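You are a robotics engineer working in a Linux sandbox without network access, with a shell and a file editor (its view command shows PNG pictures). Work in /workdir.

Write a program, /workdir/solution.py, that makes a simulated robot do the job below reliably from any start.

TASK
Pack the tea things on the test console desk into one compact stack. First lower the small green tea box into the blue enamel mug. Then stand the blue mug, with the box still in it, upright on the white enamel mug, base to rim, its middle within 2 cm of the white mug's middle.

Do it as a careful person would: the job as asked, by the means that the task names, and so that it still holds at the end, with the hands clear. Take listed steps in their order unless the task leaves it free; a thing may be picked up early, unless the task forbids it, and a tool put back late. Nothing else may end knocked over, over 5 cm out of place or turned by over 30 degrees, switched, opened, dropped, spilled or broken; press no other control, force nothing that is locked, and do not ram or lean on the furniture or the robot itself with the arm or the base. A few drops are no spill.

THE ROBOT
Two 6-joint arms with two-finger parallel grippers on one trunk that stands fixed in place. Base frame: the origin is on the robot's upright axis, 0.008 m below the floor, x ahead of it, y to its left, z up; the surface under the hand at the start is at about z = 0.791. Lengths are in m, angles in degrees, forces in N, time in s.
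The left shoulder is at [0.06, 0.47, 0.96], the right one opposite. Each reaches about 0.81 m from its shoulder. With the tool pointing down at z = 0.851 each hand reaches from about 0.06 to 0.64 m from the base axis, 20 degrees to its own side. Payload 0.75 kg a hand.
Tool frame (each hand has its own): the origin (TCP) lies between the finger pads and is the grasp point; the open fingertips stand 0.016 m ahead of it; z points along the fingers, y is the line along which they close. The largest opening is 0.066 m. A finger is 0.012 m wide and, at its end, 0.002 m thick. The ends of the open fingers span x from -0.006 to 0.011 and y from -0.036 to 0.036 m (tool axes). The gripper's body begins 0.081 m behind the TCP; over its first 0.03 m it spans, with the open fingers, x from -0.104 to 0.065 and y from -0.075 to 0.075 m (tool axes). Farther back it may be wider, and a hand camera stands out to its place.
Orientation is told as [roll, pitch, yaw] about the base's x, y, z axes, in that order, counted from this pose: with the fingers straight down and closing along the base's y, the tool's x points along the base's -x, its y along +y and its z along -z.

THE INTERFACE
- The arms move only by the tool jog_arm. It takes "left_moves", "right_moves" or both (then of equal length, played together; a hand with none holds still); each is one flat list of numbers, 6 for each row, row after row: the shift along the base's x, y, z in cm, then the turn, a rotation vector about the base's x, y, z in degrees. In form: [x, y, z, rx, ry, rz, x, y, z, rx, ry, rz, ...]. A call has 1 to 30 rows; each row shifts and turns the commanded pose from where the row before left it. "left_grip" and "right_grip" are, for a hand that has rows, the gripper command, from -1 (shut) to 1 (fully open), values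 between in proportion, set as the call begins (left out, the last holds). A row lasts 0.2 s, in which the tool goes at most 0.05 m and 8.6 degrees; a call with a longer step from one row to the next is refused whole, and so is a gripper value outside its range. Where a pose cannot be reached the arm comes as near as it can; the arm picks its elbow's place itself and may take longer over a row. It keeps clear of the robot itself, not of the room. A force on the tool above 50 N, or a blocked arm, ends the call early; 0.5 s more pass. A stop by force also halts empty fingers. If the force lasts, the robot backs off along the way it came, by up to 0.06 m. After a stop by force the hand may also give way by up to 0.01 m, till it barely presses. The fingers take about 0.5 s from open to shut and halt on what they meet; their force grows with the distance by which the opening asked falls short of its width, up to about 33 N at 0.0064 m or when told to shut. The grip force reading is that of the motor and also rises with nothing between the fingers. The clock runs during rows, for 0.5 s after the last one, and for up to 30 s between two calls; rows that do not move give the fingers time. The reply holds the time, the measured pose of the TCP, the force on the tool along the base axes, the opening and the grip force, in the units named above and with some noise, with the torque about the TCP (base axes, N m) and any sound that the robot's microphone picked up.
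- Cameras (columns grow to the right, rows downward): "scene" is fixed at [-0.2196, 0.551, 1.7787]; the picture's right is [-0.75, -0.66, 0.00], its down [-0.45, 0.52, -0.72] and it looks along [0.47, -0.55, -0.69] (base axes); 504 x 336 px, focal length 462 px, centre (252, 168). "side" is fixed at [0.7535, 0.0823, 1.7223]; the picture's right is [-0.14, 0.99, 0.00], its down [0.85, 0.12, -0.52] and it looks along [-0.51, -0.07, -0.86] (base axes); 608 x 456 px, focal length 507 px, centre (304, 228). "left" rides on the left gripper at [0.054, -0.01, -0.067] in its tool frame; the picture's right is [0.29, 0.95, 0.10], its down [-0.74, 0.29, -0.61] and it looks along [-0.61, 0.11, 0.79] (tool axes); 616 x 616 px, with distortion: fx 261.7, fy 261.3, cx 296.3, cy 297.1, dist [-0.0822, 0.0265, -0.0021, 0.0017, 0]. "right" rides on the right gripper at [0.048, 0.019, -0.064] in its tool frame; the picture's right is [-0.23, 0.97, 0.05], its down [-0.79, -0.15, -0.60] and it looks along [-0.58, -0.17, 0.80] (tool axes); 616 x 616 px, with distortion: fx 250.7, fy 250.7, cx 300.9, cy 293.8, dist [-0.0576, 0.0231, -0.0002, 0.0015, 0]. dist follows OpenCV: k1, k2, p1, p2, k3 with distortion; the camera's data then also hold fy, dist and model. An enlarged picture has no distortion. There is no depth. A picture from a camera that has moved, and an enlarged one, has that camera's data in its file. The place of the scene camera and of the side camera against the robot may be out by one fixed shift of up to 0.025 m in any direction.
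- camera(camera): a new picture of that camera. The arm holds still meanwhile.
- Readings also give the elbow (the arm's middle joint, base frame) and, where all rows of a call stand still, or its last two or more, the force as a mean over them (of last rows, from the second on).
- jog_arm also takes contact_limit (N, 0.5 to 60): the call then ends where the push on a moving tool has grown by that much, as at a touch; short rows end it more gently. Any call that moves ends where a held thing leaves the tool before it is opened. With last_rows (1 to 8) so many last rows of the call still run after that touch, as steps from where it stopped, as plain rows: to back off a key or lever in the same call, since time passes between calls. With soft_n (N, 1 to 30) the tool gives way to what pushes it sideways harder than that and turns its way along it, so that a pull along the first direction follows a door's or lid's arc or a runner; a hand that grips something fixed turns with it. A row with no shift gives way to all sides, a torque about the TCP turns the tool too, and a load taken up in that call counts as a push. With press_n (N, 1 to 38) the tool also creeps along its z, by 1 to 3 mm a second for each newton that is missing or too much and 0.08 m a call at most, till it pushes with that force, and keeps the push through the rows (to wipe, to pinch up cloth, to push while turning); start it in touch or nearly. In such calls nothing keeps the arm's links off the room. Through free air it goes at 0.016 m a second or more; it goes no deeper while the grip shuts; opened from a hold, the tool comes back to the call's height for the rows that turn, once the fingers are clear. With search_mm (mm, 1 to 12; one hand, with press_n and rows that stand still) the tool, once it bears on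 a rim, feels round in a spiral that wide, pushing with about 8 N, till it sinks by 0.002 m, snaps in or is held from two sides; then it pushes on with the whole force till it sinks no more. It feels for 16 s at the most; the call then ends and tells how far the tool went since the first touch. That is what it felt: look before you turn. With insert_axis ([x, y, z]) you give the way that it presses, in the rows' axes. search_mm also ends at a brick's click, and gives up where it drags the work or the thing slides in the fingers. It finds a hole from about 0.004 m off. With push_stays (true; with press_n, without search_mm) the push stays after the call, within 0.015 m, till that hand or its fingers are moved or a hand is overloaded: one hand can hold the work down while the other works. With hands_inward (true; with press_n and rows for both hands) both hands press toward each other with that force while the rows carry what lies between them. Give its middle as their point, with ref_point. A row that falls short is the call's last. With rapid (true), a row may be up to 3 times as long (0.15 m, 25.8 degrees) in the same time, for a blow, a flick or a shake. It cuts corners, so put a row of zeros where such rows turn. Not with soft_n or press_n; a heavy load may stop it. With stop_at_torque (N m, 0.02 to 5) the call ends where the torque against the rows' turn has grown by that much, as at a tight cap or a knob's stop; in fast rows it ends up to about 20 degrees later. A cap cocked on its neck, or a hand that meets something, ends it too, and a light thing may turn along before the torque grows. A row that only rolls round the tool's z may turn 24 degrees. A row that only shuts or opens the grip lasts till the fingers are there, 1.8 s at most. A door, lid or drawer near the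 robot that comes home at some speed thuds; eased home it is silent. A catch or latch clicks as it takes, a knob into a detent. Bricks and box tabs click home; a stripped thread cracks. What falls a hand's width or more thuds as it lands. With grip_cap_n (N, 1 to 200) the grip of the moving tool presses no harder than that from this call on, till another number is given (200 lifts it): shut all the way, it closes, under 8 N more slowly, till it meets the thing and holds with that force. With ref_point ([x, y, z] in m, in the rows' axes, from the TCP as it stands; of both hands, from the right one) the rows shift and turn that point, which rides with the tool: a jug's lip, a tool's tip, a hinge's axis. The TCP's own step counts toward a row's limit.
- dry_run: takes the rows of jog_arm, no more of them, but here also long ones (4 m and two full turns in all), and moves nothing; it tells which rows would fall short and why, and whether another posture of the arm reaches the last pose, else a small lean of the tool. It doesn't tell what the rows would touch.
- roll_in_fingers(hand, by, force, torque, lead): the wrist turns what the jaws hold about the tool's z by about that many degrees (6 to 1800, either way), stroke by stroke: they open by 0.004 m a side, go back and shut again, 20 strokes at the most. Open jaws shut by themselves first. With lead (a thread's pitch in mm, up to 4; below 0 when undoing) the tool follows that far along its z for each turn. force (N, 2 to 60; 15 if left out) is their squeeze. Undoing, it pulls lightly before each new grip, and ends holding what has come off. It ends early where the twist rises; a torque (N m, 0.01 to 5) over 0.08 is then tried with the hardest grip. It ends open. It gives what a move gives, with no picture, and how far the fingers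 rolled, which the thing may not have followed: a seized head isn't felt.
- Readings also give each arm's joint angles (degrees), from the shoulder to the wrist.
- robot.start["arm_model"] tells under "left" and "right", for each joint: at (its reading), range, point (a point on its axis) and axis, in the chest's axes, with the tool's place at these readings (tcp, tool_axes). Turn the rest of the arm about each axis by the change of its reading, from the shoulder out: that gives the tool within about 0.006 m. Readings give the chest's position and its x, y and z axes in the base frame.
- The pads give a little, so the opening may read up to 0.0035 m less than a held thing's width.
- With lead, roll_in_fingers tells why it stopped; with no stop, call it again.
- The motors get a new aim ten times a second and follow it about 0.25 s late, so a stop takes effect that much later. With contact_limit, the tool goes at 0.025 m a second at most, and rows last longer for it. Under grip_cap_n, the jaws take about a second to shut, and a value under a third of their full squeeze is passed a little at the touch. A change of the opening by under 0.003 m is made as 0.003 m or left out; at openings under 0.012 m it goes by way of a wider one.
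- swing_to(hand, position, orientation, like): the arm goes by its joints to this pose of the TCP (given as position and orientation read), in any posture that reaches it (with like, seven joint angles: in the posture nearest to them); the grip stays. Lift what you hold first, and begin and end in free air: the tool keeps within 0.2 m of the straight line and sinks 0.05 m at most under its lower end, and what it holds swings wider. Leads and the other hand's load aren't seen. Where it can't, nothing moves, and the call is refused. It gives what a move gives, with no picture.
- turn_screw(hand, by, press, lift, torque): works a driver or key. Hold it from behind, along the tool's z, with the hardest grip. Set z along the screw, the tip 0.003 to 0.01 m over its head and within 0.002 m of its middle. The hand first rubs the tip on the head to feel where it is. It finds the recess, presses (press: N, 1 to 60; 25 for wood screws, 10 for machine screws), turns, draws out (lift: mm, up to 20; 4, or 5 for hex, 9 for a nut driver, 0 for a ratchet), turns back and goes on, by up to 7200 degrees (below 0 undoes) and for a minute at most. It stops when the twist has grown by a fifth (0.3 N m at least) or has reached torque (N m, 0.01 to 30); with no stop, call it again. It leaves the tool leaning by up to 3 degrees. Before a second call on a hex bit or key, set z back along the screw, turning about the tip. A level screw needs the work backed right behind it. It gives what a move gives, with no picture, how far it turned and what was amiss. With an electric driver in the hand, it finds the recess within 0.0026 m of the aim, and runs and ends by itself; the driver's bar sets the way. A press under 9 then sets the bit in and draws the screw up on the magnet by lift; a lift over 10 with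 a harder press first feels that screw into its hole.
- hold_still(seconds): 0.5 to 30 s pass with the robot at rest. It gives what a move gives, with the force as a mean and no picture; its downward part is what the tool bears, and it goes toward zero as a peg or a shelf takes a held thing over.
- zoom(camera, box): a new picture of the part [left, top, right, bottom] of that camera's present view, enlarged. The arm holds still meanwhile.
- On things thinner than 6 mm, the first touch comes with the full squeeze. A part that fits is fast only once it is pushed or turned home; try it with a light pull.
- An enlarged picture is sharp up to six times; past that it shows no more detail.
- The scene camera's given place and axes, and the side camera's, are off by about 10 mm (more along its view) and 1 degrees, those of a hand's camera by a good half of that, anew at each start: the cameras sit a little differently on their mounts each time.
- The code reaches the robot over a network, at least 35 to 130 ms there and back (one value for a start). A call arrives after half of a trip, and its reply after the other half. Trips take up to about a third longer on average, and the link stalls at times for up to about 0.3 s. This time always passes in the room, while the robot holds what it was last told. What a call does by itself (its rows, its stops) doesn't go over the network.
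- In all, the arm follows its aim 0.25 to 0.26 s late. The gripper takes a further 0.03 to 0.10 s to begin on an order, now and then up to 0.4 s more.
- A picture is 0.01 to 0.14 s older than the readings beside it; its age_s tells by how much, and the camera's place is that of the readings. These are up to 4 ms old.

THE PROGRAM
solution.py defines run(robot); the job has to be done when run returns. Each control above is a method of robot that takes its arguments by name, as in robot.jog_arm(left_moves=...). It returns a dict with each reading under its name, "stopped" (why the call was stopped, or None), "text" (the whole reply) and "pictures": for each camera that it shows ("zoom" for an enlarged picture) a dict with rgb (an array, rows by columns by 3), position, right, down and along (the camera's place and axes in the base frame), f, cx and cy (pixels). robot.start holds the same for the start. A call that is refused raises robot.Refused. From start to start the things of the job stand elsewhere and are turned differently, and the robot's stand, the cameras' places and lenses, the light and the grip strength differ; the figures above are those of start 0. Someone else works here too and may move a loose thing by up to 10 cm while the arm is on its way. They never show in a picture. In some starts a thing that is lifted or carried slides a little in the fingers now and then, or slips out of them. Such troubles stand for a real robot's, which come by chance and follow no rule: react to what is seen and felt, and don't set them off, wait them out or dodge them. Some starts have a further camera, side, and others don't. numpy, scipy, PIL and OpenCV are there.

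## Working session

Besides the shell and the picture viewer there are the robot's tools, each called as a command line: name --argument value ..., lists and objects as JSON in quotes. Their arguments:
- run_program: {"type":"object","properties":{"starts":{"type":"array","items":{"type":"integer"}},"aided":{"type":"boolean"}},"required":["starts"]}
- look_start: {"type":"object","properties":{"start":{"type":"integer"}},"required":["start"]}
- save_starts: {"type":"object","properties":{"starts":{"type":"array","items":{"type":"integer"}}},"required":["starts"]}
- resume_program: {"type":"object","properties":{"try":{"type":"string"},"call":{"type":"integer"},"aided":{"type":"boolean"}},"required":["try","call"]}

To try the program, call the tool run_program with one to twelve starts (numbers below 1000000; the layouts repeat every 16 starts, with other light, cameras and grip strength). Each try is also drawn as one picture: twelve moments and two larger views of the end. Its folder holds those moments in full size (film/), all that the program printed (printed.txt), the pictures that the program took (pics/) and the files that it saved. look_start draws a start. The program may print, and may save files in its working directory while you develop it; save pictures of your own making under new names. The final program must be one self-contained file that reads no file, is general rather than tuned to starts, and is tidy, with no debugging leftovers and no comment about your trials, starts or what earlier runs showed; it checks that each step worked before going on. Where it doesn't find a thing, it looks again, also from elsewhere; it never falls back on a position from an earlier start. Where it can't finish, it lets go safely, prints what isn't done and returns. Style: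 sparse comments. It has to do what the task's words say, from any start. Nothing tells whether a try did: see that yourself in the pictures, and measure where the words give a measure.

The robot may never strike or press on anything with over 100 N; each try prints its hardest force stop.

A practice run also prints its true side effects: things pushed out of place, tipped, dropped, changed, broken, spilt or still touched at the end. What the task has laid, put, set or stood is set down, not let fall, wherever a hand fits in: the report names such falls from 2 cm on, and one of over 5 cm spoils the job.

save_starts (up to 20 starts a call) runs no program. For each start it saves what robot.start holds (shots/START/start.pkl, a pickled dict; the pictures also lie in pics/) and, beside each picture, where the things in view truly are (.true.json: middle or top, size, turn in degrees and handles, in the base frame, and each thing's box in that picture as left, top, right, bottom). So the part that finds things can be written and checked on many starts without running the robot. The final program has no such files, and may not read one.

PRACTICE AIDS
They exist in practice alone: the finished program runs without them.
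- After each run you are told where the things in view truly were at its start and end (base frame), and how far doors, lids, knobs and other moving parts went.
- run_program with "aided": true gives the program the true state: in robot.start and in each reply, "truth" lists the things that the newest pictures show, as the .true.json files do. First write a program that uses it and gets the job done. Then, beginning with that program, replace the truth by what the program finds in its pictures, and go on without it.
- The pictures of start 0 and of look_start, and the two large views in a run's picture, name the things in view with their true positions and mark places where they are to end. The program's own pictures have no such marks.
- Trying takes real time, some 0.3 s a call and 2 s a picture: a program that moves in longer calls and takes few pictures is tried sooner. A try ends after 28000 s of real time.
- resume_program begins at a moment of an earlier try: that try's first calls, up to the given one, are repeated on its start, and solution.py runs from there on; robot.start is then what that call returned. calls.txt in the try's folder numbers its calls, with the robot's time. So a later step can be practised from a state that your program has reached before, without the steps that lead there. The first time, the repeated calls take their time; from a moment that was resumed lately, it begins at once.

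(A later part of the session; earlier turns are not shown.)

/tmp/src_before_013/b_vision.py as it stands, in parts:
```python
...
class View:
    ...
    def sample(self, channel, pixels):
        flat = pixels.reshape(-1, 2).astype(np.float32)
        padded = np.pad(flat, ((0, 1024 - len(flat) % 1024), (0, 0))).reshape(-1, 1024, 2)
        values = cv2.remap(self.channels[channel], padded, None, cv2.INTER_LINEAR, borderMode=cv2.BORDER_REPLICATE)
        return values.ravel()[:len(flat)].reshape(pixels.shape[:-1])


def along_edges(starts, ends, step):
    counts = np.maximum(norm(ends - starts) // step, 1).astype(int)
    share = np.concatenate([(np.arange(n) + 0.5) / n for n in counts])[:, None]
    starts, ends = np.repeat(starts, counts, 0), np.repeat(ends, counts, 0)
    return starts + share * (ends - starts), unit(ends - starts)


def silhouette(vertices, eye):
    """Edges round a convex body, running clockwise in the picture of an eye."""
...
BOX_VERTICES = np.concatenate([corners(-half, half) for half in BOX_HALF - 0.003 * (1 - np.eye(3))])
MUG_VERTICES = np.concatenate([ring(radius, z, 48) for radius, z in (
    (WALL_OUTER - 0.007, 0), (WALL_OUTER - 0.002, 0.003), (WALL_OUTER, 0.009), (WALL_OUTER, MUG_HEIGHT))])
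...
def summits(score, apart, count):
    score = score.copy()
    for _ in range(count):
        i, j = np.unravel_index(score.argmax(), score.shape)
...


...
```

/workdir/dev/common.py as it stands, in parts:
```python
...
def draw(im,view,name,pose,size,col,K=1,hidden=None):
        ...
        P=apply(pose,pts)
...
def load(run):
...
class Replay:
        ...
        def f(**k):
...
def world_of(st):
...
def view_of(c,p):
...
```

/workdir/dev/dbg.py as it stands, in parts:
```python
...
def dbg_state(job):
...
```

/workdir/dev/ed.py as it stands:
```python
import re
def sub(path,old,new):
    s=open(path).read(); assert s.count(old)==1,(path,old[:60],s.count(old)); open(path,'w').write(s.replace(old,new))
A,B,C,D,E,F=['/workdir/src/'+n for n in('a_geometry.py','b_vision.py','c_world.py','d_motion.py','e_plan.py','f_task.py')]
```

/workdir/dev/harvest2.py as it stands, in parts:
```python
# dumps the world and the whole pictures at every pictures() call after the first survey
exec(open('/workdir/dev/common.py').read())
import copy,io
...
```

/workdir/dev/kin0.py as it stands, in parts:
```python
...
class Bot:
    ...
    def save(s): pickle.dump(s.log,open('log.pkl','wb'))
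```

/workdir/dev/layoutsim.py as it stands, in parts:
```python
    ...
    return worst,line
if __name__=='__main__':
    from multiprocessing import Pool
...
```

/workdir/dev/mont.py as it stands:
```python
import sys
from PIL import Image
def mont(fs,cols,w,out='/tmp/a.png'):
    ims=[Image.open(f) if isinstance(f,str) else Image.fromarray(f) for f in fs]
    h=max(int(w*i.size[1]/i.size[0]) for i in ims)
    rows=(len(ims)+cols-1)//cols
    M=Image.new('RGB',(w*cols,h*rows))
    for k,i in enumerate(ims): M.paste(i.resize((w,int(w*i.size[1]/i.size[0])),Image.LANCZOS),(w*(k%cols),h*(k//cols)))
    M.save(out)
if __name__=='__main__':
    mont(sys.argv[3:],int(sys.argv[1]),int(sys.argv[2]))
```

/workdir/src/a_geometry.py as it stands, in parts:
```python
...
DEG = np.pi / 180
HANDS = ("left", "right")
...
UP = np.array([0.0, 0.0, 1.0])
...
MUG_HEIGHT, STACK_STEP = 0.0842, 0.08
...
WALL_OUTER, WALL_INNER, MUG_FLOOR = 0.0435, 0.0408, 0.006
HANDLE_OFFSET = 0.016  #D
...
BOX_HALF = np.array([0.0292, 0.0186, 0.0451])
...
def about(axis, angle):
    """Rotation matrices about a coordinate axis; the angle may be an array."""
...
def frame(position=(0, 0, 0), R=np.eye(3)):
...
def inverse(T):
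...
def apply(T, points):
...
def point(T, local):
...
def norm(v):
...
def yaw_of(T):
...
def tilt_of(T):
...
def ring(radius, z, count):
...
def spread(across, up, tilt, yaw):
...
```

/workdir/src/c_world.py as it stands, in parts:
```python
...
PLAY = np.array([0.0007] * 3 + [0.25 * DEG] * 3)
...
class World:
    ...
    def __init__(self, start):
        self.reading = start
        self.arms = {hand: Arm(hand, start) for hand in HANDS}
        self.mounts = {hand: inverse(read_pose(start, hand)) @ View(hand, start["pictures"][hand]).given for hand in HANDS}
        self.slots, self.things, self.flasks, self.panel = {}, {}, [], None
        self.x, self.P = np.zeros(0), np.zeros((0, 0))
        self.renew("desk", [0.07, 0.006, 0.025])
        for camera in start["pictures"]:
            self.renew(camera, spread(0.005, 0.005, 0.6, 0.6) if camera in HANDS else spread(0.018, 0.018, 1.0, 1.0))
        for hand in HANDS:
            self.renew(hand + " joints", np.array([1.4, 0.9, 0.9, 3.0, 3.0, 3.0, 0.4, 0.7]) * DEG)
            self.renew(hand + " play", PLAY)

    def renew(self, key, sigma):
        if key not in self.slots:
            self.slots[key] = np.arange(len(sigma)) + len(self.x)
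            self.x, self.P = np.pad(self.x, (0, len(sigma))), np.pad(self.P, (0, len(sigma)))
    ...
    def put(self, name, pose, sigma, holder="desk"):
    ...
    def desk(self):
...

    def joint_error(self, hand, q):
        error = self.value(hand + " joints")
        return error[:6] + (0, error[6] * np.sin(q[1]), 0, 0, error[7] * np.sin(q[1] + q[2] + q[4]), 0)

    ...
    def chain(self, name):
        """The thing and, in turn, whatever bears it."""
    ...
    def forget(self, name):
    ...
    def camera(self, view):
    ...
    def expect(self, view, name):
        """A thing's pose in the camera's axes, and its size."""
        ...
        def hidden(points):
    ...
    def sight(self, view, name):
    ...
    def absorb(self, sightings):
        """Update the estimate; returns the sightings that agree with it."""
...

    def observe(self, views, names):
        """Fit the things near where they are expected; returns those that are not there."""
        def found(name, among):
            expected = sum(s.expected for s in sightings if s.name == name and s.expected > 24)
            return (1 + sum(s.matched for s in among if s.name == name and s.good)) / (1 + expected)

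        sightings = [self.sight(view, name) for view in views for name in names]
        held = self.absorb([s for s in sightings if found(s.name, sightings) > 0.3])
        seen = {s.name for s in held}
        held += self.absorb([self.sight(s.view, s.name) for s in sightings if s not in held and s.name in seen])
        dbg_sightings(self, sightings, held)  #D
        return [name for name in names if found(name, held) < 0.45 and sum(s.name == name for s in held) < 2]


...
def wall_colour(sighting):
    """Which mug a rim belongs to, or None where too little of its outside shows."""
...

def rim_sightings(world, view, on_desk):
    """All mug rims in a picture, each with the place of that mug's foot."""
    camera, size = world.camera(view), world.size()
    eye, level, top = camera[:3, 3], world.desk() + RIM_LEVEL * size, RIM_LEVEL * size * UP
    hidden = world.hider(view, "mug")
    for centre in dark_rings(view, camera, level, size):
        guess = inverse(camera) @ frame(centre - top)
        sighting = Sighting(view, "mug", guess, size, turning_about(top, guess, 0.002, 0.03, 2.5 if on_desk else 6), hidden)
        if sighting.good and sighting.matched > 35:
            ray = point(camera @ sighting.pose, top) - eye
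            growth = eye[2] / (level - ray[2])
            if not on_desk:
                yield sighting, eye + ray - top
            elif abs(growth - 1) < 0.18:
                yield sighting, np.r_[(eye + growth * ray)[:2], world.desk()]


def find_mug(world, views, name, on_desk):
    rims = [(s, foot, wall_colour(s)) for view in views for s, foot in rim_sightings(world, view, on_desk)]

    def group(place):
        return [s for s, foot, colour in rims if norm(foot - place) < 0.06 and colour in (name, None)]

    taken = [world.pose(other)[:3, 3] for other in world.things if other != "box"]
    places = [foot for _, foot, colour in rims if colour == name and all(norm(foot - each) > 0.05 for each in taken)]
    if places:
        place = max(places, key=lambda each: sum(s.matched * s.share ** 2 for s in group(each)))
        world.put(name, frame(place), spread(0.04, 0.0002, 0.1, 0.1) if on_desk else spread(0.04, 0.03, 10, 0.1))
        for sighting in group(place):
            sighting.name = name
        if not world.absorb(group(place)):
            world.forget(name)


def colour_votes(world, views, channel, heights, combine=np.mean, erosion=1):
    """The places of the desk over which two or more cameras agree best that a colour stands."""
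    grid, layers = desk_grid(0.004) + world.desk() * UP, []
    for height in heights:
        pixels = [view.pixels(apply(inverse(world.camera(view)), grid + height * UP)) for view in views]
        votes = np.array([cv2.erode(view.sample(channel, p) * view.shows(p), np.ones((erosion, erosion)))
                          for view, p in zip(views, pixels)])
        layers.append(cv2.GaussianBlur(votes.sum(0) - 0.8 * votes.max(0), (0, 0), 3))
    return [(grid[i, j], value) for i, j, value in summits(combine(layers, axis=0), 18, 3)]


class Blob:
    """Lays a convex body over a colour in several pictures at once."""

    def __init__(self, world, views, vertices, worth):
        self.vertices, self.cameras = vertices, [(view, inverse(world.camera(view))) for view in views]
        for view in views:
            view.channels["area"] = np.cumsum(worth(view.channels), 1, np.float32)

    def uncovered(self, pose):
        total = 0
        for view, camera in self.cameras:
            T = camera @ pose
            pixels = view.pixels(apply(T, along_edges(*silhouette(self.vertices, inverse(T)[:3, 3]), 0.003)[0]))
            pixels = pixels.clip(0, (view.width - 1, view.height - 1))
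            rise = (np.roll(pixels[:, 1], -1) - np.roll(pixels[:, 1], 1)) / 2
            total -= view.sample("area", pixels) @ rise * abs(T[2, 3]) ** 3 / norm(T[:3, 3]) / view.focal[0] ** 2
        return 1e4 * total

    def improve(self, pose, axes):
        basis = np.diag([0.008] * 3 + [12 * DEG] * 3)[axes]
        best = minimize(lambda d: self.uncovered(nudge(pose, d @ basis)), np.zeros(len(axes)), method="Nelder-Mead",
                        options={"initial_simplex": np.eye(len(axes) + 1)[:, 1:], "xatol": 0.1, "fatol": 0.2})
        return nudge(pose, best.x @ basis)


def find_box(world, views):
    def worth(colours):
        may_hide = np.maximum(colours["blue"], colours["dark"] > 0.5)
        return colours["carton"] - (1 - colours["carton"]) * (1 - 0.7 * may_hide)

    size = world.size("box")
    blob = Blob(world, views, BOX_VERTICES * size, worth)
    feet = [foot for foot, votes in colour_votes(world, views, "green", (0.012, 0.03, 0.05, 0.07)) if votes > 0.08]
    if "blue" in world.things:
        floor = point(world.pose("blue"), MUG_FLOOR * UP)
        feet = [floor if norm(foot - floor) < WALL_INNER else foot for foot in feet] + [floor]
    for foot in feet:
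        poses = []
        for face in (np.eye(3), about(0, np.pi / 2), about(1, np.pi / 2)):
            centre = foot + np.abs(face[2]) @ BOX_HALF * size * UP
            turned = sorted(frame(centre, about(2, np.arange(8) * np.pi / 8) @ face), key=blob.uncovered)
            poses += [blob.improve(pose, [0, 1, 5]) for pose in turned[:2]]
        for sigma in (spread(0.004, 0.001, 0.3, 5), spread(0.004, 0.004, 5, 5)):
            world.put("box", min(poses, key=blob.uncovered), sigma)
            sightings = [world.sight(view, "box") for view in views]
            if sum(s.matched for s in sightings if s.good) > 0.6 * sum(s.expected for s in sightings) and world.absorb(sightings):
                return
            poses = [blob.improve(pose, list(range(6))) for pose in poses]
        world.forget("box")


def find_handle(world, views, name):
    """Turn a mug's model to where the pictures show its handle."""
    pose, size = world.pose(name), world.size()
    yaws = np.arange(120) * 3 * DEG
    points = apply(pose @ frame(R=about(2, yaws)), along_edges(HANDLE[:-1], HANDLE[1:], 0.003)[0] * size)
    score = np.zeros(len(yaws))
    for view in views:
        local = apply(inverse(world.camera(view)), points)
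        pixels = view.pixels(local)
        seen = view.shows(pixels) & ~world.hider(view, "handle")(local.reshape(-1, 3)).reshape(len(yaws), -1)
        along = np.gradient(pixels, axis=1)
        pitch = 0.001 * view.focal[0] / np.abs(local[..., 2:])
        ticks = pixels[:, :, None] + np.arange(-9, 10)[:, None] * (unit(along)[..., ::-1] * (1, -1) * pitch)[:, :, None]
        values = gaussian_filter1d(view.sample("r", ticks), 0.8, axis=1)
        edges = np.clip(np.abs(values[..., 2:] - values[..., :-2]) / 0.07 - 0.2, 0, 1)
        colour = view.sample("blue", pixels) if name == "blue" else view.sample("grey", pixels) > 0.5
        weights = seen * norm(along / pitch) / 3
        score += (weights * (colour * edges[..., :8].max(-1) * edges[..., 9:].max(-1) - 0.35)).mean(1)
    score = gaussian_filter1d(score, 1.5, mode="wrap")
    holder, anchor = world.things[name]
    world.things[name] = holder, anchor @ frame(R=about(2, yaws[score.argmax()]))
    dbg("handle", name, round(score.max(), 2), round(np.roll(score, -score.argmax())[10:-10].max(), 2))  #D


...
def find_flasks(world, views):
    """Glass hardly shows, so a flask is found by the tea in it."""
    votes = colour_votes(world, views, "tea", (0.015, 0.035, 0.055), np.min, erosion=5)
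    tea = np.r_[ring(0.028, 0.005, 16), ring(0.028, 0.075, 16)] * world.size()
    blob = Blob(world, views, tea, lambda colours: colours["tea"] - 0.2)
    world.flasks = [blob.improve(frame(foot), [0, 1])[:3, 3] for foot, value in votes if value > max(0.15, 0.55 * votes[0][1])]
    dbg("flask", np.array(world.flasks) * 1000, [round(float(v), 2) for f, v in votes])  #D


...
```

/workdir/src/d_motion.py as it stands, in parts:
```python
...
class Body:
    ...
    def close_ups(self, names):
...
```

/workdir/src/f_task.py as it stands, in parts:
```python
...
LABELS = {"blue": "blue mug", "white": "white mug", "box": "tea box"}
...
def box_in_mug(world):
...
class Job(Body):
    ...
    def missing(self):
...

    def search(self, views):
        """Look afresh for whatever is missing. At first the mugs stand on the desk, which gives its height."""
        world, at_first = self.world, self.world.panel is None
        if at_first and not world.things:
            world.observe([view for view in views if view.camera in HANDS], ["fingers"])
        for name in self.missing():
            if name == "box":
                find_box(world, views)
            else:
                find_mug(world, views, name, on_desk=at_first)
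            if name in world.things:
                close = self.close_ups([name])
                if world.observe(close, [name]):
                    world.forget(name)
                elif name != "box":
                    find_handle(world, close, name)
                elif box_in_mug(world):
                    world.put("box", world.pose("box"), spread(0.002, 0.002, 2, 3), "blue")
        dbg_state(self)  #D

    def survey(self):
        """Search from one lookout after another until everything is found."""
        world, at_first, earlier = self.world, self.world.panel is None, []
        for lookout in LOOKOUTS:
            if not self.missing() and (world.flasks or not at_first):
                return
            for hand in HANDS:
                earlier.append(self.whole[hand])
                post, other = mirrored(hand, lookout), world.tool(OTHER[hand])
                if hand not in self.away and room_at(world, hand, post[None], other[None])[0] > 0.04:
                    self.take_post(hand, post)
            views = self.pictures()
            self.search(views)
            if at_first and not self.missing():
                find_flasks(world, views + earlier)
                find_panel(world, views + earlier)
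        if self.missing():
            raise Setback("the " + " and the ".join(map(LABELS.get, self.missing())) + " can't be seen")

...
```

```bash
cd /workdir && cat > /tmp/e3.py <<'EOF'
exec(open('/workdir/dev/ed.py').read())
sub(C,'''def rim_sightings(world, view, on_desk):
    """All mug rims in a picture, each with the place of that mug's foot."""''','''def rim_sightings(world, view):
    """All mug rims in a picture, each with the place where that mug stands on the desk."""''')
sub(C,"0.002, 0.03, 2.5 if on_desk else 6), hidden)","0.002, 0.03, 2.5), hidden)")
sub(C,'''            if not on_desk:
                yield sighting, eye + ray - top
            elif abs(growth - 1) < 0.18:''','''            if abs(growth - 1) < 0.18:''')
sub(C,'''def find_mug(world, views, name, on_desk):
    rims = [(s, foot, wall_colour(s)) for view in views for s, foot in rim_sightings(world, view, on_desk)]''','''def find_by_rim(world, views, name):
    rims = [(s, foot, wall_colour(s)) for view in views for s, foot in rim_sightings(world, view)]''')
sub(C,"spread(0.04, 0.0002, 0.1, 0.1) if on_desk else spread(0.04, 0.03, 10, 0.1))","spread(0.04, 0.0002, 0.1, 0.1))")
sub(C,'''        if not world.absorb(group(place)):
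            world.forget(name)
''','''        if world.absorb(group(place)):
            yield
''')
sub(C,'''    """Lays a convex body over a colour in several pictures at once."""

    def __init__(self, world, views, vertices, worth):
        self.vertices, self.cameras = vertices, [(view, inverse(world.camera(view))) for view in views]
''','''    """Lays a convex body, less any opening in it, over a colour in several pictures at once."""

    def __init__(self, world, views, worth, *shapes):
        self.shapes, self.cameras = shapes, [(view, inverse(world.camera(view))) for view in views]
''')
sub(C,'''        for view, camera in self.cameras:
            T = camera @ pose
            pixels = view.pixels(apply(T, along_edges(*silhouette(self.vertices, inverse(T)[:3, 3]), 0.003)[0]))''','''        for (view, camera), (vertices, sign) in itertools.product(self.cameras, zip(self.shapes, (1, -1))):
            T = camera @ pose
            pixels = view.pixels(apply(T, along_edges(*silhouette(vertices, inverse(T)[:3, 3]), 0.003)[0]))''')
sub(C,'total -= view.sample("area", pixels)','total -= sign * view.sample("area", pixels)')
s=open(C).read(); i=s.index('def find_box'); j=s.index('def find_handle')
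s=s[:i]+'''def blob_of(world, views, name):
    own, other = ("carton", "blue") if name == "box" else ("blue", "carton")

    def worth(colours):
        may_hide = np.maximum(colours[other], colours["dark"] > 0.5)
        return colours[own] - (1 - colours[own]) * (1 - 0.7 * may_hide)

    shapes = [BOX_VERTICES] if name == "box" else [MUG_VERTICES[::2], ring(WALL_OUTER, MUG_HEIGHT, 24)]
    return Blob(world, views, worth, *(shape * world.size(name) for shape in shapes))


def outline_fits(world, views, name, pose, sigma, share):
    world.put(name, pose, sigma)
    sightings = [world.sight(view, name) for view in views]
    dbg("  fits", name, pose[:3, 3] * 1000, [(s.matched, s.expected) for s in sightings])  #D
    return sum(s.matched for s in sightings if s.good) > share * sum(s.expected for s in sightings) and world.absorb(sightings)


def find_by_blue(world, views, name):
    """The mug may stand on the desk, on the other mug, or askew on something else."""
    blob, poses = blob_of(world, views, name), []
    for level in (0, STACK_STEP * world.size()):
        for foot, _ in colour_votes(world, views, "blue", level + np.array([0.01, 0.025, 0.04])):
            poses.append(blob.improve(frame(foot + level * UP), [0, 1]))
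    for pose in sorted(poses, key=blob.uncovered)[:3]:
        if outline_fits(world, views, name, pose, spread(0.004, 0.001, 0.5, 0.1), 0.45):
            yield
        if outline_fits(world, views, name, blob.improve(pose, [0, 1, 2, 3, 4]), spread(0.005, 0.005, 6, 0.1), 0.45):
            yield


def find_by_green(world, views, name):
    size, blob = world.size(name), blob_of(world, views, name)
    feet = [foot for foot, votes in colour_votes(world, views, "green", (0.012, 0.03, 0.05, 0.07)) if votes > 0.08]
    if "blue" in world.things:
        floor = point(world.pose("blue"), MUG_FLOOR * UP)
        feet = [floor if norm(foot - floor) < WALL_INNER else foot for foot in feet] + [floor]
    for foot in feet:
        poses = []
        for face in (np.eye(3), about(0, np.pi / 2), about(1, np.pi / 2)):
            centre = foot + np.abs(face[2]) @ BOX_HALF * size * UP
            turned = sorted(frame(centre, about(2, np.arange(8) * np.pi / 8) @ face), key=blob.uncovered)
            poses += [blob.improve(pose, [0, 1, 5]) for pose in turned[:2]]
        for sigma in (spread(0.004, 0.001, 0.3, 5), spread(0.004, 0.004, 5, 5)):
            if outline_fits(world, views, name, min(poses, key=blob.uncovered), sigma, 0.6):
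                yield
            poses = [blob.improve(pose, list(range(6))) for pose in poses]


# A finder puts the thing into the world at one likely pose after another, and yields at each.
FINDERS = {"blue": (find_by_rim, find_by_blue), "white": (find_by_rim,), "box": (find_by_green,)}


'''+s[j:]
open(C,'w').write(s)
sub(C,'Blob(world, views, tea, lambda colours: colours["tea"] - 0.2)','Blob(world, views, lambda colours: colours["tea"] - 0.2, tea)')
sub(C,'''    def observe(self, views, names):
        """Fit the things near where they are expected; returns those that are not there."""''','''    def observe(self, views, names, trusted=True):
        """Fit the things near where they are expected; returns those that are not there. Trusted ones may be hidden."""''')
sub(C,"return (1 + sum(s.matched for s in among","return (trusted + sum(s.matched for s in among")
s=open(F).read(); i=s.index('    def search(self'); j=s.index('    def survey(self)')
s=s[:i]+'''    def find(self, views, name):
        world = self.world
        for finder in FINDERS[name]:
            for _ in finder(world, views, name):
                close = self.close_ups([name])
                if not world.observe(close, [name], trusted=False):
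                    return close
            world.forget(name)
        return None

    def search(self, views):
        """Look afresh for whatever is missing."""
        world = self.world
        if world.panel is None and not world.things:
            world.observe([view for view in views if view.camera in HANDS], ["fingers"])
        for name in self.missing():
            close = self.find(views, name)
            if close and name != "box":
                find_handle(world, close, name)
            elif close and box_in_mug(world):
                world.put("box", world.pose("box"), spread(0.002, 0.002, 2, 3), "blue")
        dbg_state(self)  #D

'''+s[j:]
open(F,'w').write(s)
EOF
python3 /tmp/e3.py && cat > dev/refind.py <<'EOF'
# refind.py pattern [all] : searches afresh in recorded picture sets and compares with the truth
exec(open('/workdir/dev/common.py').read())
LOG=[]
dbg=lambda *a:LOG.append(' '.join(map(str,a)))
def true_of(c):
    out={}
    mugs=[t for t in c['truth'] if 'mug' in t['name']]; s=0.96+c['world']['x'][0]
    feet=[np.array(t['centre'])-about(2,t['yaw']*DEG)@[HANDLE_OFFSET*s,0,MUG_HEIGHT*s/2] for t in mugs]
    if len(feet)==2:
        feet.sort(key=lambda f:-f[1]-10*f[2]); out['blue'],out['white']=feet
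    for t in c['truth']:
        if 'tea box' in t['name']: out['box']=np.array(t['centre'])
    return out
def one(a):
    c,side=a; w=world_of(c['world']); T=true_of(c); LOG.clear(); t0=time.time()
    views=[view_of(k,p) for k,p in c['pics'].items() if side or k!='side']
    off=w.pose('white')[:3,3]-T['white'] if 'white' in w.things and 'white' in T else np.zeros(3)
    if norm(off)>0.02: off=np.zeros(3)
    names=[n for n in LABELS if n not in w.things or w.chain(n)[-1] not in HANDS]
    names=[n for n in names if n in NAMES]
    for n in names: w.forget(n)
    line=f"{c['run'].replace('_start','/')} #{c['k']} {len(views)}v"; bad=False
    for n in names:
        got=None
        for finder in FINDERS[n]:
            for _ in finder(w,views,n): got=finder.__name__[8:]; break
            if got: break
            w.forget(n)
        if got and n in T:
            e=(w.pose(n)[:3,3]-off-T[n])*1000; line+=f" {n}:{got} {e.round().astype(int)} t{tilt_of(w.pose(n))/DEG:.0f}"; bad|=norm(e)>11
            if norm(e)>25: w.forget(n)
        else: line+=f" {n}:{got}"; bad|=not got
    return bad,line+f' {time.time()-t0:.0f}s',LOG[:]
NAMES=os.environ.get('NAMES','blue,box').split(',')
if os.environ.get('BLUE'): FINDERS['blue']=(find_by_blue,)
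if __name__=='__main__':
    cs=[c for p in sys.argv[1].split(',') for f in sorted(glob.glob(f'/workdir/dev/sets/{p}.pkl')) for c in pickle.load(open(f,'rb'))[:12]]
    if len(sys.argv)>2: cs=[c for c in cs if str(c['k']) in sys.argv[2].split(',')]
    from multiprocessing import Pool
    with Pool(2) as p: res=p.map(one,[(c,False) for c in cs],1)
    print(sum(r[0] for r in res),'bad of',len(res))
    for b,l,log in res:
        if b or len(sys.argv)>2: print(l)
        if len(sys.argv)>2: print('\n'.join(log))
EOF
time BLUE=1 OMP_NUM_THREADS=1 python3 dev/refind.py '014_*'
```

```text
18 bad of 75
014/24 #30 3v blue:None box:green [ 5 -3  1] t0 2s
014/24 #92 3v blue:blue [ 934 1224  -55] t81 2s
014/28 #136 3v blue:None box:None 7s
014/28 #144 3v blue:None box:green [10  4 -1] t17 4s
014/28 #152 3v blue:None box:green [ 585 -719 -189] t25 3s
014/28 #165 3v blue:None box:green [ 1433 -2306    44] t14 7s
014/28 #171 3v blue:None box:green [ 18   8 -19] t13 4s
014/28 #179 3v blue:None box:green [ 760 -933 -394] t23 3s
014/28 #187 3v blue:None box:green [ 477 -584  -30] t72 5s
014/31 #267 3v blue:None box:green [-10   3  -1] t38 4s
014/31 #273 3v blue:None box:green [-9  2 -4] t38 4s
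014/31 #351 3v blue:None box:green [ 395 -826    5] t56 7s
014/31 #360 3v blue:None box:green [-4  6  7] t11 4s
014/31 #368 3v blue:None box:None 3s
014/31 #375 3v blue:None box:None 6s
014/32 #170 3v blue:None 2s
014/33 #203 3v blue:None box:green 3s
014/35 #127 3v blue:None box:None 6s
real	1m13.665s
user	2m18.974s
sys	0m0.817s
```

```bash
cd /workdir && export BLUE=1 OMP_NUM_THREADS=1; NAMES=blue python3 dev/refind.py '014_start24' 30,92; NAMES=blue python3 dev/refind.py '014_start28' 128,136,144;  NAMES=blue python3 dev/refind.py '014_start31' 267,351,368; NAMES=blue python3 dev/refind.py '014_start32' 170; NAMES=blue python3 dev/refind.py '014_start33' 203; NAMES=blue python3 dev/refind.py '014_start35' 127; python3 - <<'EOF'
exec(open('/workdir/dev/common.py').read())
fs=[]
for r,k in(('24',30),('24',92),('28',136),('31',351),('35',127)):
    c=[c for c in pickle.load(open(f'/workdir/dev/sets/014_start{r}.pkl','rb')) if c['k']==k][0]
    fs+=[p['file'] for p in c['pics'].values()]
mont(fs,6,300)
EOF
```

```text
2 bad of 2
014/24 #30 3v blue:None 2s
  fits blue [812.49 694.54 784.89] [(0, 0), (26, 140), (0, 0)]
  fits blue [808.94 695.83 786.37] [(0, 0), (29, 139), (0, 0)]
  fits blue [ 989.19 1031.31  710.44] [(0, 0), (0, 139), (0, 0)]
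  fits blue [ 989.12 1037.11  710.6 ] [(0, 0), (19, 140), (0, 0)]
  fits blue [679.94 602.78 710.44] [(0, 0), (13, 109), (0, 0)]
  fits blue [682.6  608.53 717.11] [(0, 0), (0, 109), (0, 0)]
014/24 #92 3v blue:blue [ 934 1224  -55] t81 2s
  fits blue [796.71 777.96 713.23] [(0, 0), (25, 131), (0, 0)]
  fits blue [829.03 789.21 719.61] [(0, 0), (48, 127), (0, 0)]
  fits blue [800.03 782.02 713.23] [(0, 0), (23, 132), (0, 0)]
  fits blue [821.45 775.3  721.75] [(0, 0), (41, 111), (0, 0)]
  fits blue [663.13 553.51 787.51] [(0, 0), (21, 124), (0, 0)]
  fits blue [1201.39 1343.67  661.28] [(0, 0), (115, 140), (0, 0)]
2 bad of 3
014/28 #128 3v blue:blue [-1  1  1] t4 1s
  fits blue [391.83 -17.16 701.79] [(76, 129), (97, 133), (60, 111)]
  fits blue [393.51 -17.68 699.73] [(80, 130), (97, 133), (75, 116)]
014/28 #136 3v blue:None 3s
  fits blue [392.94 -16.9  701.78] [(74, 129), (89, 122), (57, 103)]
  fits blue [393.5  -17.08 702.42] [(78, 130), (90, 123), (66, 103)]
  fits blue [774.   621.   774.36] [(0, 0), (0, 30), (0, 100)]
  fits blue [752.64 575.18 832.02] [(0, 0), (18, 54), (0, 139)]
  fits blue [907.65 392.53 701.78] [(0, 0), (31, 139), (21, 136)]
  fits blue [922.29 385.65 717.66] [(0, 0), (38, 126), (35, 97)]
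014/28 #144 3v blue:None 3s
  fits blue [673.25 399.72 774.81] [(0, 0), (32, 121), (13, 65)]
  fits blue [573.25 312.27 850.21] [(0, 0), (36, 116), (32, 141)]
  fits blue [673.16 398.59 774.81] [(0, 0), (30, 120), (13, 65)]
  fits blue [581.02 312.57 847.53] [(0, 0), (33, 115), (32, 141)]
  fits blue [673.02 397.84 774.81] [(0, 0), (32, 121), (14, 66)]
  fits blue [587.66 314.85 836.4 ] [(0, 0), (25, 116), (32, 141)]
3 bad of 3
014/31 #267 3v blue:None 3s
  fits blue [304.47 213.01 706.38] [(87, 130), (67, 136), (70, 126)]
  fits blue [303.61 211.58 707.9 ] [(95, 132), (63, 139), (71, 128)]
  fits blue [304.51 212.59 706.38] [(85, 130), (66, 136), (70, 126)]
  fits blue [303.89 211.57 707.87] [(95, 132), (68, 139), (69, 128)]
  fits blue [838.85 528.73 778.59] [(0, 0), (25, 140), (21, 114)]
  fits blue [915.43 513.64 749.11] [(0, 0), (32, 136), (27, 141)]
014/31 #351 3v blue:None 2s
  fits blue [307.7  209.18 707.54] [(51, 129), (81, 135), (94, 121)]
  fits blue [305.54 208.85 711.33] [(67, 132), (78, 139), (96, 122)]
  fits blue [786.79 572.79 779.44] [(0, 0), (0, 0), (17, 137)]
  fits blue [787.04 568.98 820.63] [(0, 0), (0, 0), (38, 139)]
  fits blue [791.54 582.52 779.44] [(0, 0), (0, 0), (18, 137)]
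  fits blue [790.18 589.33 799.17] [(0, 0), (0, 0), (18, 140)]
014/31 #368 3v blue:None 2s
  fits blue [823.95 562.5  707.52] [(0, 0), (0, 0), (22, 84)]
  fits blue [808.34 561.9  720.62] [(0, 0), (0, 0), (35, 87)]
  fits blue [798.65 557.79 779.44] [(0, 0), (0, 0), (18, 79)]
  fits blue [817.91 564.19 745.04] [(0, 0), (0, 0), (34, 85)]
  fits blue [309.86 200.24 707.52] [(52, 129), (0, 0), (71, 122)]
  fits blue [311.55 203.17 708.92] [(61, 122), (0, 0), (76, 116)]
1 bad of 1
014/32 #170 3v blue:None 2s
  fits blue [763.47 631.64 869.35] [(0, 0), (0, 0), (21, 93)]
  fits blue [856.64 652.02 812.44] [(0, 0), (0, 0), (19, 143)]
  fits blue [764.21 630.78 869.35] [(0, 0), (0, 0), (23, 90)]
  fits blue [837.26 658.27 878.03] [(0, 0), (0, 0), (69, 125)]
  fits blue [1024.91  711.52  788.97] [(0, 0), (0, 0), (21, 75)]
  fits blue [1074.58  687.32  779.44] [(0, 0), (0, 0), (27, 145)]
1 bad of 1
014/33 #203 3v blue:None 2s
  fits blue [813.   547.   800.66] [(0, 0), (0, 0), (23, 78)]
  fits blue [803.62 553.34 762.28] [(0, 0), (0, 0), (28, 79)]
  fits blue [811.01 547.   800.66] [(0, 0), (0, 0), (22, 78)]
  fits blue [806.18 537.18 785.66] [(0, 0), (0, 0), (15, 69)]
  fits blue [811.95 546.53 800.66] [(0, 0), (0, 0), (22, 78)]
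  fits blue [793.57 551.56 762.23] [(0, 0), (0, 0), (29, 81)]
1 bad of 1
014/35 #127 3v blue:None 2s
  fits blue [740.   582.77 767.39] [(0, 0), (18, 57), (0, 101)]
  fits blue [716.44 553.98 792.02] [(0, 0), (0, 63), (0, 118)]
  fits blue [739.62 582.5  767.39] [(0, 0), (18, 57), (0, 101)]
  fits blue [725.7  553.46 794.71] [(0, 0), (14, 66), (0, 113)]
  fits blue [740.68 582.5  767.39] [(0, 0), (17, 57), (0, 102)]
  fits blue [722.46 559.3  794.69] [(0, 0), (13, 67), (0, 112)]
```

View /tmp/a.png

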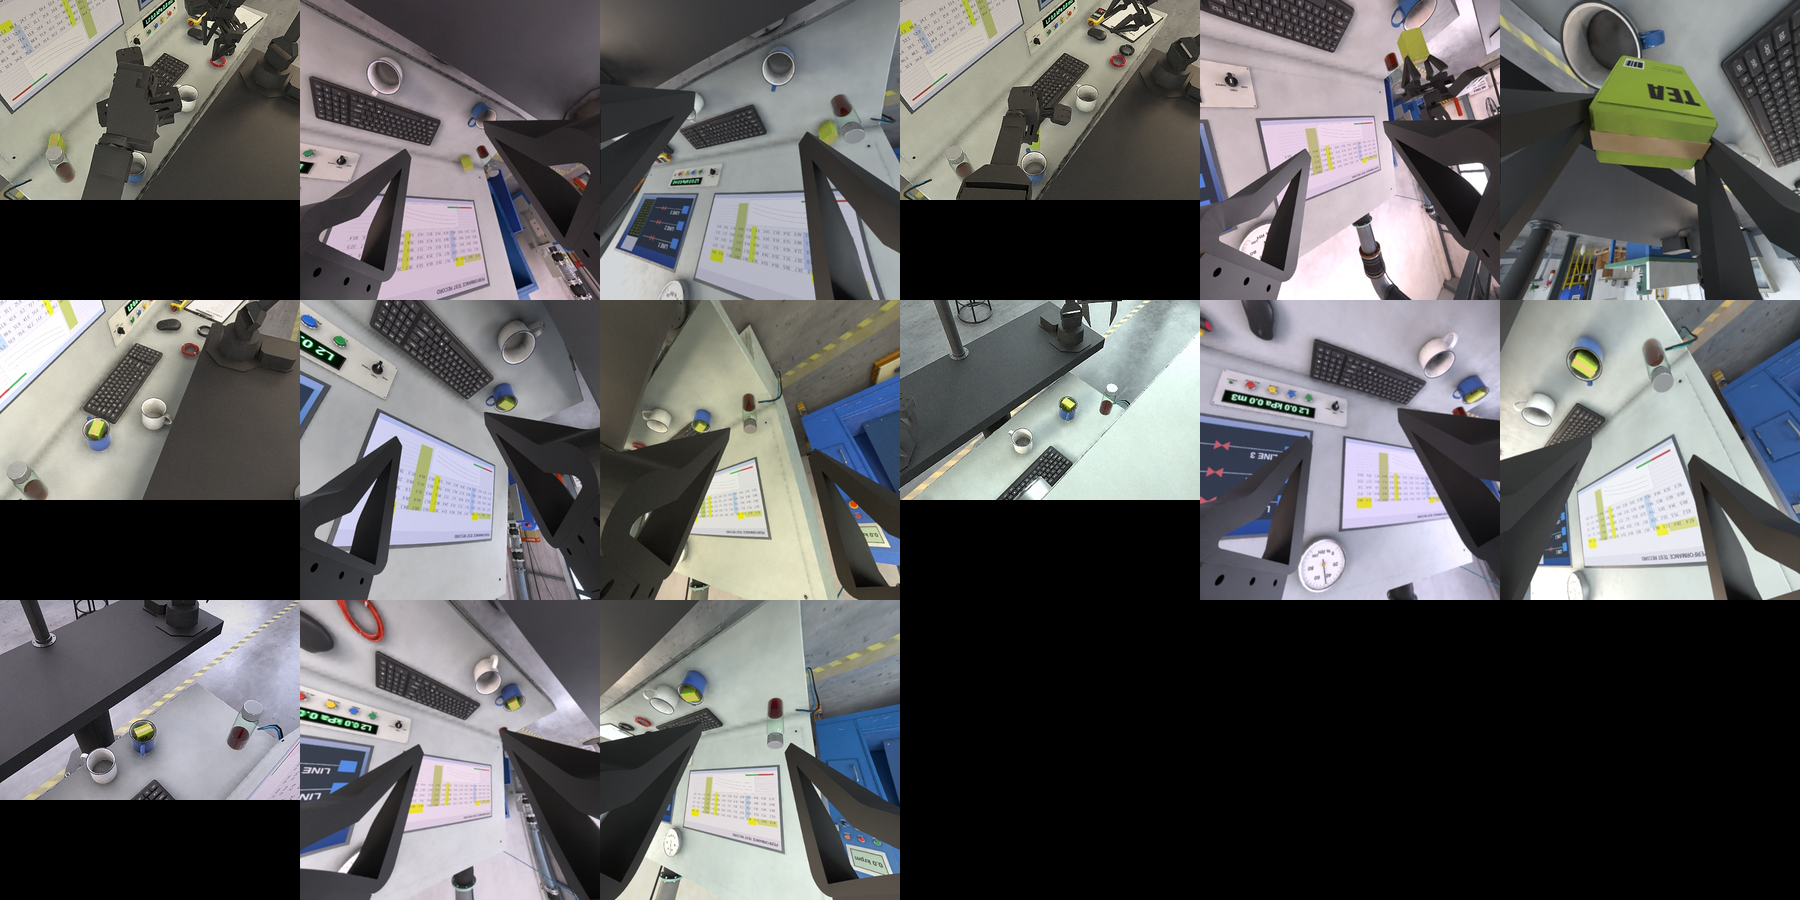

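```bash
cd /workdir && cat > /tmp/e4.py <<'EOF'
exec(open('/workdir/dev/ed.py').read())
sub(C,'''        layers.append(cv2.GaussianBlur(votes.sum(0) - 0.8 * votes.max(0), (0, 0), 3))
    return [(grid[i, j], value) for i, j, value in summits(combine(layers, axis=0), 18, 3)]''','''        layers.append(cv2.GaussianBlur(votes.sum(0) - 0.8 * votes.max(0), (0, 0), 3))
    score = cv2.morphologyEx(combine(layers, axis=0), cv2.MORPH_TOPHAT, np.ones((41, 41))) * world.over_desk(grid)
    return [(grid[i, j], value) for i, j, value in summits(score, 18, 3)]''')
sub(C,'"""The places of the desk over which two or more cameras agree best that a colour stands."""','"""The places of the desk over which the cameras agree best that something small has a colour."""')
sub(C,'''    def joint_error(self''','''    def over_desk(self, points):
        return self.panel is None or (self.panel[:3, 3] - points) @ self.panel[:3, 0] > 0

    def joint_error(self''')
s=open(C).read(); i=s.index('def outline_fits'); j=s.index('def find_by_green')
s=s[:i]+'''def find_by_blue(world, views, name):
    """The mug may stand on the desk, on the other mug, or askew on something else."""
    blob, poses = blob_of(world, views, name), []
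    for level in (0, STACK_STEP * world.size()):
        for foot, _ in colour_votes(world, views, "blue", level + np.array([0.01, 0.025, 0.04])):
            pose = blob.improve(frame(foot + level * UP), [0, 1])
            if norm((pose[:3, 3] - foot)[:2]) < 0.06 and world.over_desk(pose[:3, 3]):
                poses.append(pose)
    for pose in sorted(poses, key=blob.uncovered)[:2]:
        world.put(name, pose, spread(0.005, 0.001, 0.5, 0.1))
        yield
        world.put(name, blob.improve(pose, [0, 1, 2, 3, 4]), spread(0.005, 0.005, 6, 0.1))
        yield


'''+s[j:]
open(C,'w').write(s)
sub(C,'''            if outline_fits(world, views, name, min(poses, key=blob.uncovered), sigma, 0.6):
                yield
''','''            world.put(name, min(poses, key=blob.uncovered), sigma)
            sightings = [world.sight(view, name) for view in views if norm(world.pose(name)[:3, 3] - foot) < 0.15]
            if sum(s.matched for s in sightings if s.good) > 0.6 * sum(s.expected for s in sightings) and world.absorb(sightings):
                yield
''')
sub(C,'''            self.renew(hand + " play", PLAY)

''','''            self.renew(hand + " play", PLAY)
        for name in LABELS:
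            self.renew(name, PLAY)

''')
sub(F,'''        world = self.world
        for finder in FINDERS[name]:
            for _ in finder(world, views, name):
                close = self.close_ups([name])
                if not world.observe(close, [name], trusted=False):
                    return close
''','''        """The enlarged pictures that bear out a guess at where a thing is, or None."""
        world, before = self.world, (self.world.x.copy(), self.world.P.copy())
        for finder in FINDERS[name]:
            for _ in finder(world, views, name):
                close = self.close_ups([name])
                if not world.observe(close, [name], trusted=False):
                    return close
                world.x, world.P = map(np.copy, before)
''')
EOF
python3 /tmp/e4.py && export BLUE=1 OMP_NUM_THREADS=1; time python3 dev/refind.py '01*'
```

```text
36 bad of 169
011/21 #118 3v blue:blue [3 1 0] t0 box:None 3s
011/21 #126 3v blue:blue [ 2 -1  0] t0 box:None 3s
011/26 #215 3v blue:blue [ 0 -3 -7] t0 box:green [ 251 -260 -108] t111 3s
012/18 #294 3v blue:blue [  5 -14   5] t0 box:green [ 0 -1  0] t90 1s
012/18 #302 3v blue:blue [  3 -15   5] t0 box:green [ 0 -1  0] t90 1s
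012/18 #306 3v blue:blue [  3 -15   5] t0 box:green [ 0 -1  0] t90 1s
012/18 #310 3v blue:blue [  2 -13   5] t0 box:green [ 0 -1  0] t90 1s
012/19 #116 3v blue:blue [ 6 17 -1] t0 1s
012/19 #123 3v blue:blue [222 422  70] t0 1s
012/19 #128 3v blue:blue [-114   -7   70] t0 1s
012/19 #133 3v blue:blue [273 527  -1] t0 1s
012/19 #138 3v blue:blue [-153  -38   -1] t0 1s
012/19 #147 3v blue:blue [-156  -38   -1] t0 1s
012/19 #154 3v blue:blue [221 422  70] t0 1s
012/19 #159 3v blue:blue [-113   -8   70] t0 1s
012/19 #164 3v blue:blue [266 524  -1] t0 1s
012/19 #169 3v blue:blue [-152  -40   -1] t0 0s
012/30 #220 3v blue:blue [ -6   0 -13] t0 box:None 2s
012/30 #226 3v blue:blue [-14   2 -13] t0 box:None 1s
012/30 #232 3v blue:blue [  7 -16  68] t0 box:None 0s
012/30 #238 3v blue:blue [-34  35 -12] t0 box:None 1s
012/30 #244 3v blue:blue [ -7  -1 -12] t0 box:None 2s
012/30 #250 3v blue:blue [-13   1 -12] t0 box:None 1s
012/30 #256 3v blue:blue [  6 -15  69] t0 box:None 0s
012/30 #262 3v blue:blue [-32  32 -12] t0 box:None 1s
013/25 #24 3v blue:blue [356 379   0] t0 box:green [ 1 -3  1] t0 1s
013/25 #74 3v blue:blue [265 449  80] t0 box:green [ 3 -1  1] t90 1s
013/25 #81 3v blue:blue [264 447  80] t0 box:green [ 2 -2  1] t90 1s
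013/25 #85 3v blue:blue [259 438  80] t0 box:green [ 2 -2  1] t90 1s
013/25 #89 3v blue:blue [259 438  80] t0 box:green [ 2 -1  1] t90 1s
014/28 #171 3v blue:blue [-2 19  0] t0 box:green [ 19   6 -21] t9 1s
014/29 #71 3v blue:blue [  40 -578   71] t0 1s
014/31 #162 3v blue:blue [18 -6  0] t0 0s
014/31 #267 3v blue:blue [-9  7  0] t0 box:green [-8  3 -5] t39 2s
014/31 #368 3v blue:blue [-4 -7  0] t0 box:green [-3  6 11] t15 1s
014/32 #170 3v blue:blue [300 458  80] t0 0s
real	1m4.302s
user	2m4.819s
sys	0m1.982s
```

```bash
cd /workdir && cat > /tmp/v.py <<'EOF'
exec(open('/workdir/dev/refind.py').read().split("if __name__")[0])
ims=[]
for r,k in(('011_start21',118),('011_start21',126),('011_start26',215),('014_start31',267),('014_start31',368)):
    c=[c for c in pickle.load(open(f'/workdir/dev/sets/{r}.pkl','rb')) if c['k']==k][0]
    w=world_of(c['world']); views=[view_of(k_,p) for k_,p in c['pics'].items() if k_!='side']
    w.forget('blue'); w.forget('box'); next(find_by_blue(w,views,'blue'))
    old=w.sight; n=[0]
    def sight(v,name):
        s=old(v,name); n[0]+=1
        if n[0]<=6: print(r,k,v.camera,(w.pose('box')[:3,3]-true_of(c)['box']).round(3)*1000,round(yaw_of(w.pose('box'))/DEG%180),round(tilt_of(w.pose('box'))/DEG),s.matched,s.expected,[t['yaw']%180 for t in c['truth'] if 'box' in t['name']])
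        if n[0]<=3:
            K=4; im=cv2.resize(v.rgb,None,fx=K,fy=K,interpolation=cv2.INTER_CUBIC); P,sz=w.expect(v,'box'); draw(im,v,'box',P,sz,(255,0,0),K); draw(im,v,'blue',*w.expect(v,'blue'),(255,255,0),K)
            u=(v.pixels(P[:3,3])*K).astype(int).clip(140,1800); ims.append(cv2.resize(im[u[1]-140:u[1]+140,u[0]-140:u[0]+140],(240,240)) if im[u[1]-140:u[1]+140,u[0]-140:u[0]+140].size else np.zeros((240,240,3),np.uint8))
        return s
    w.sight=sight
    for _ in find_by_green(w,views,'box'): break
ims+=[np.zeros_like(ims[0])]*(-len(ims)%6)
Image.fromarray(np.vstack([np.hstack(ims[i:i+6]) for i in range(0,len(ims),6)])).save('/tmp/a.png')
EOF
OMP_NUM_THREADS=1 python3 /tmp/v.py
```

```text
011_start21 118 scene [ 6. -9. -3.] 63 0 35 55 [164.0]
011_start21 118 right [ 6. -9. -3.] 63 0 0 0 [164.0]
011_start21 118 left [ 6. -9. -3.] 63 0 34 59 [164.0]
011_start21 118 scene [ 5. -1. 15.] 65 130 32 32 [164.0]
011_start21 118 right [ 5. -1. 15.] 65 130 0 6 [164.0]
011_start21 118 left [ 5. -1. 15.] 65 130 37 58 [164.0]
011_start21 126 scene [ 11. -12. -10.] 69 0 35 54 [164.0]
011_start21 126 right [ 11. -12. -10.] 69 0 0 0 [164.0]
011_start21 126 left [ 11. -12. -10.] 69 0 24 40 [164.0]
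011_start21 126 scene [ 18. -22. -16.] 70 27 26 35 [164.0]
011_start21 126 right [ 18. -22. -16.] 70 27 0 0 [164.0]
011_start21 126 left [ 18. -22. -16.] 70 27 36 55 [164.0]
011_start26 215 scene [-38.  94. -95.] 34 90 13 22 [34.0]
011_start26 215 right [-38.  94. -95.] 34 90 0 101 [34.0]
011_start26 215 left [-38.  94. -95.] 34 90 0 101 [34.0]
011_start26 215 scene [ 198. -213.  -95.] 180 90 0 0 [34.0]
011_start26 215 right [ 198. -213.  -95.] 180 90 32 100 [34.0]
011_start26 215 left [ 198. -213.  -95.] 180 90 30 35 [34.0]
014_start31 267 scene [ -9.  11. -44.] 7 0 24 62 [179.0]
014_start31 267 right [ -9.  11. -44.] 7 0 13 48 [179.0]
014_start31 267 left [ -9.  11. -44.] 7 0 22 72 [179.0]
014_start31 267 scene [-11.   1.  -6.] 8 37 72 77 [179.0]
014_start31 267 right [-11.   1.  -6.] 8 37 77 80 [179.0]
014_start31 267 left [-11.   1.  -6.] 8 37 92 101 [179.0]
014_start31 368 scene [-9. -3.  3.] 73 0 45 66 [7.0]
014_start31 368 right [-9. -3.  3.] 73 0 0 0 [7.0]
014_start31 368 left [-9. -3.  3.] 73 0 24 59 [7.0]
014_start31 368 scene [-11.   1.  13.] 21 15 73 77 [7.0]
014_start31 368 right [-11.   1.  13.] 21 15 0 0 [7.0]
014_start31 368 left [-11.   1.  13.] 21 15 46 47 [7.0]
```

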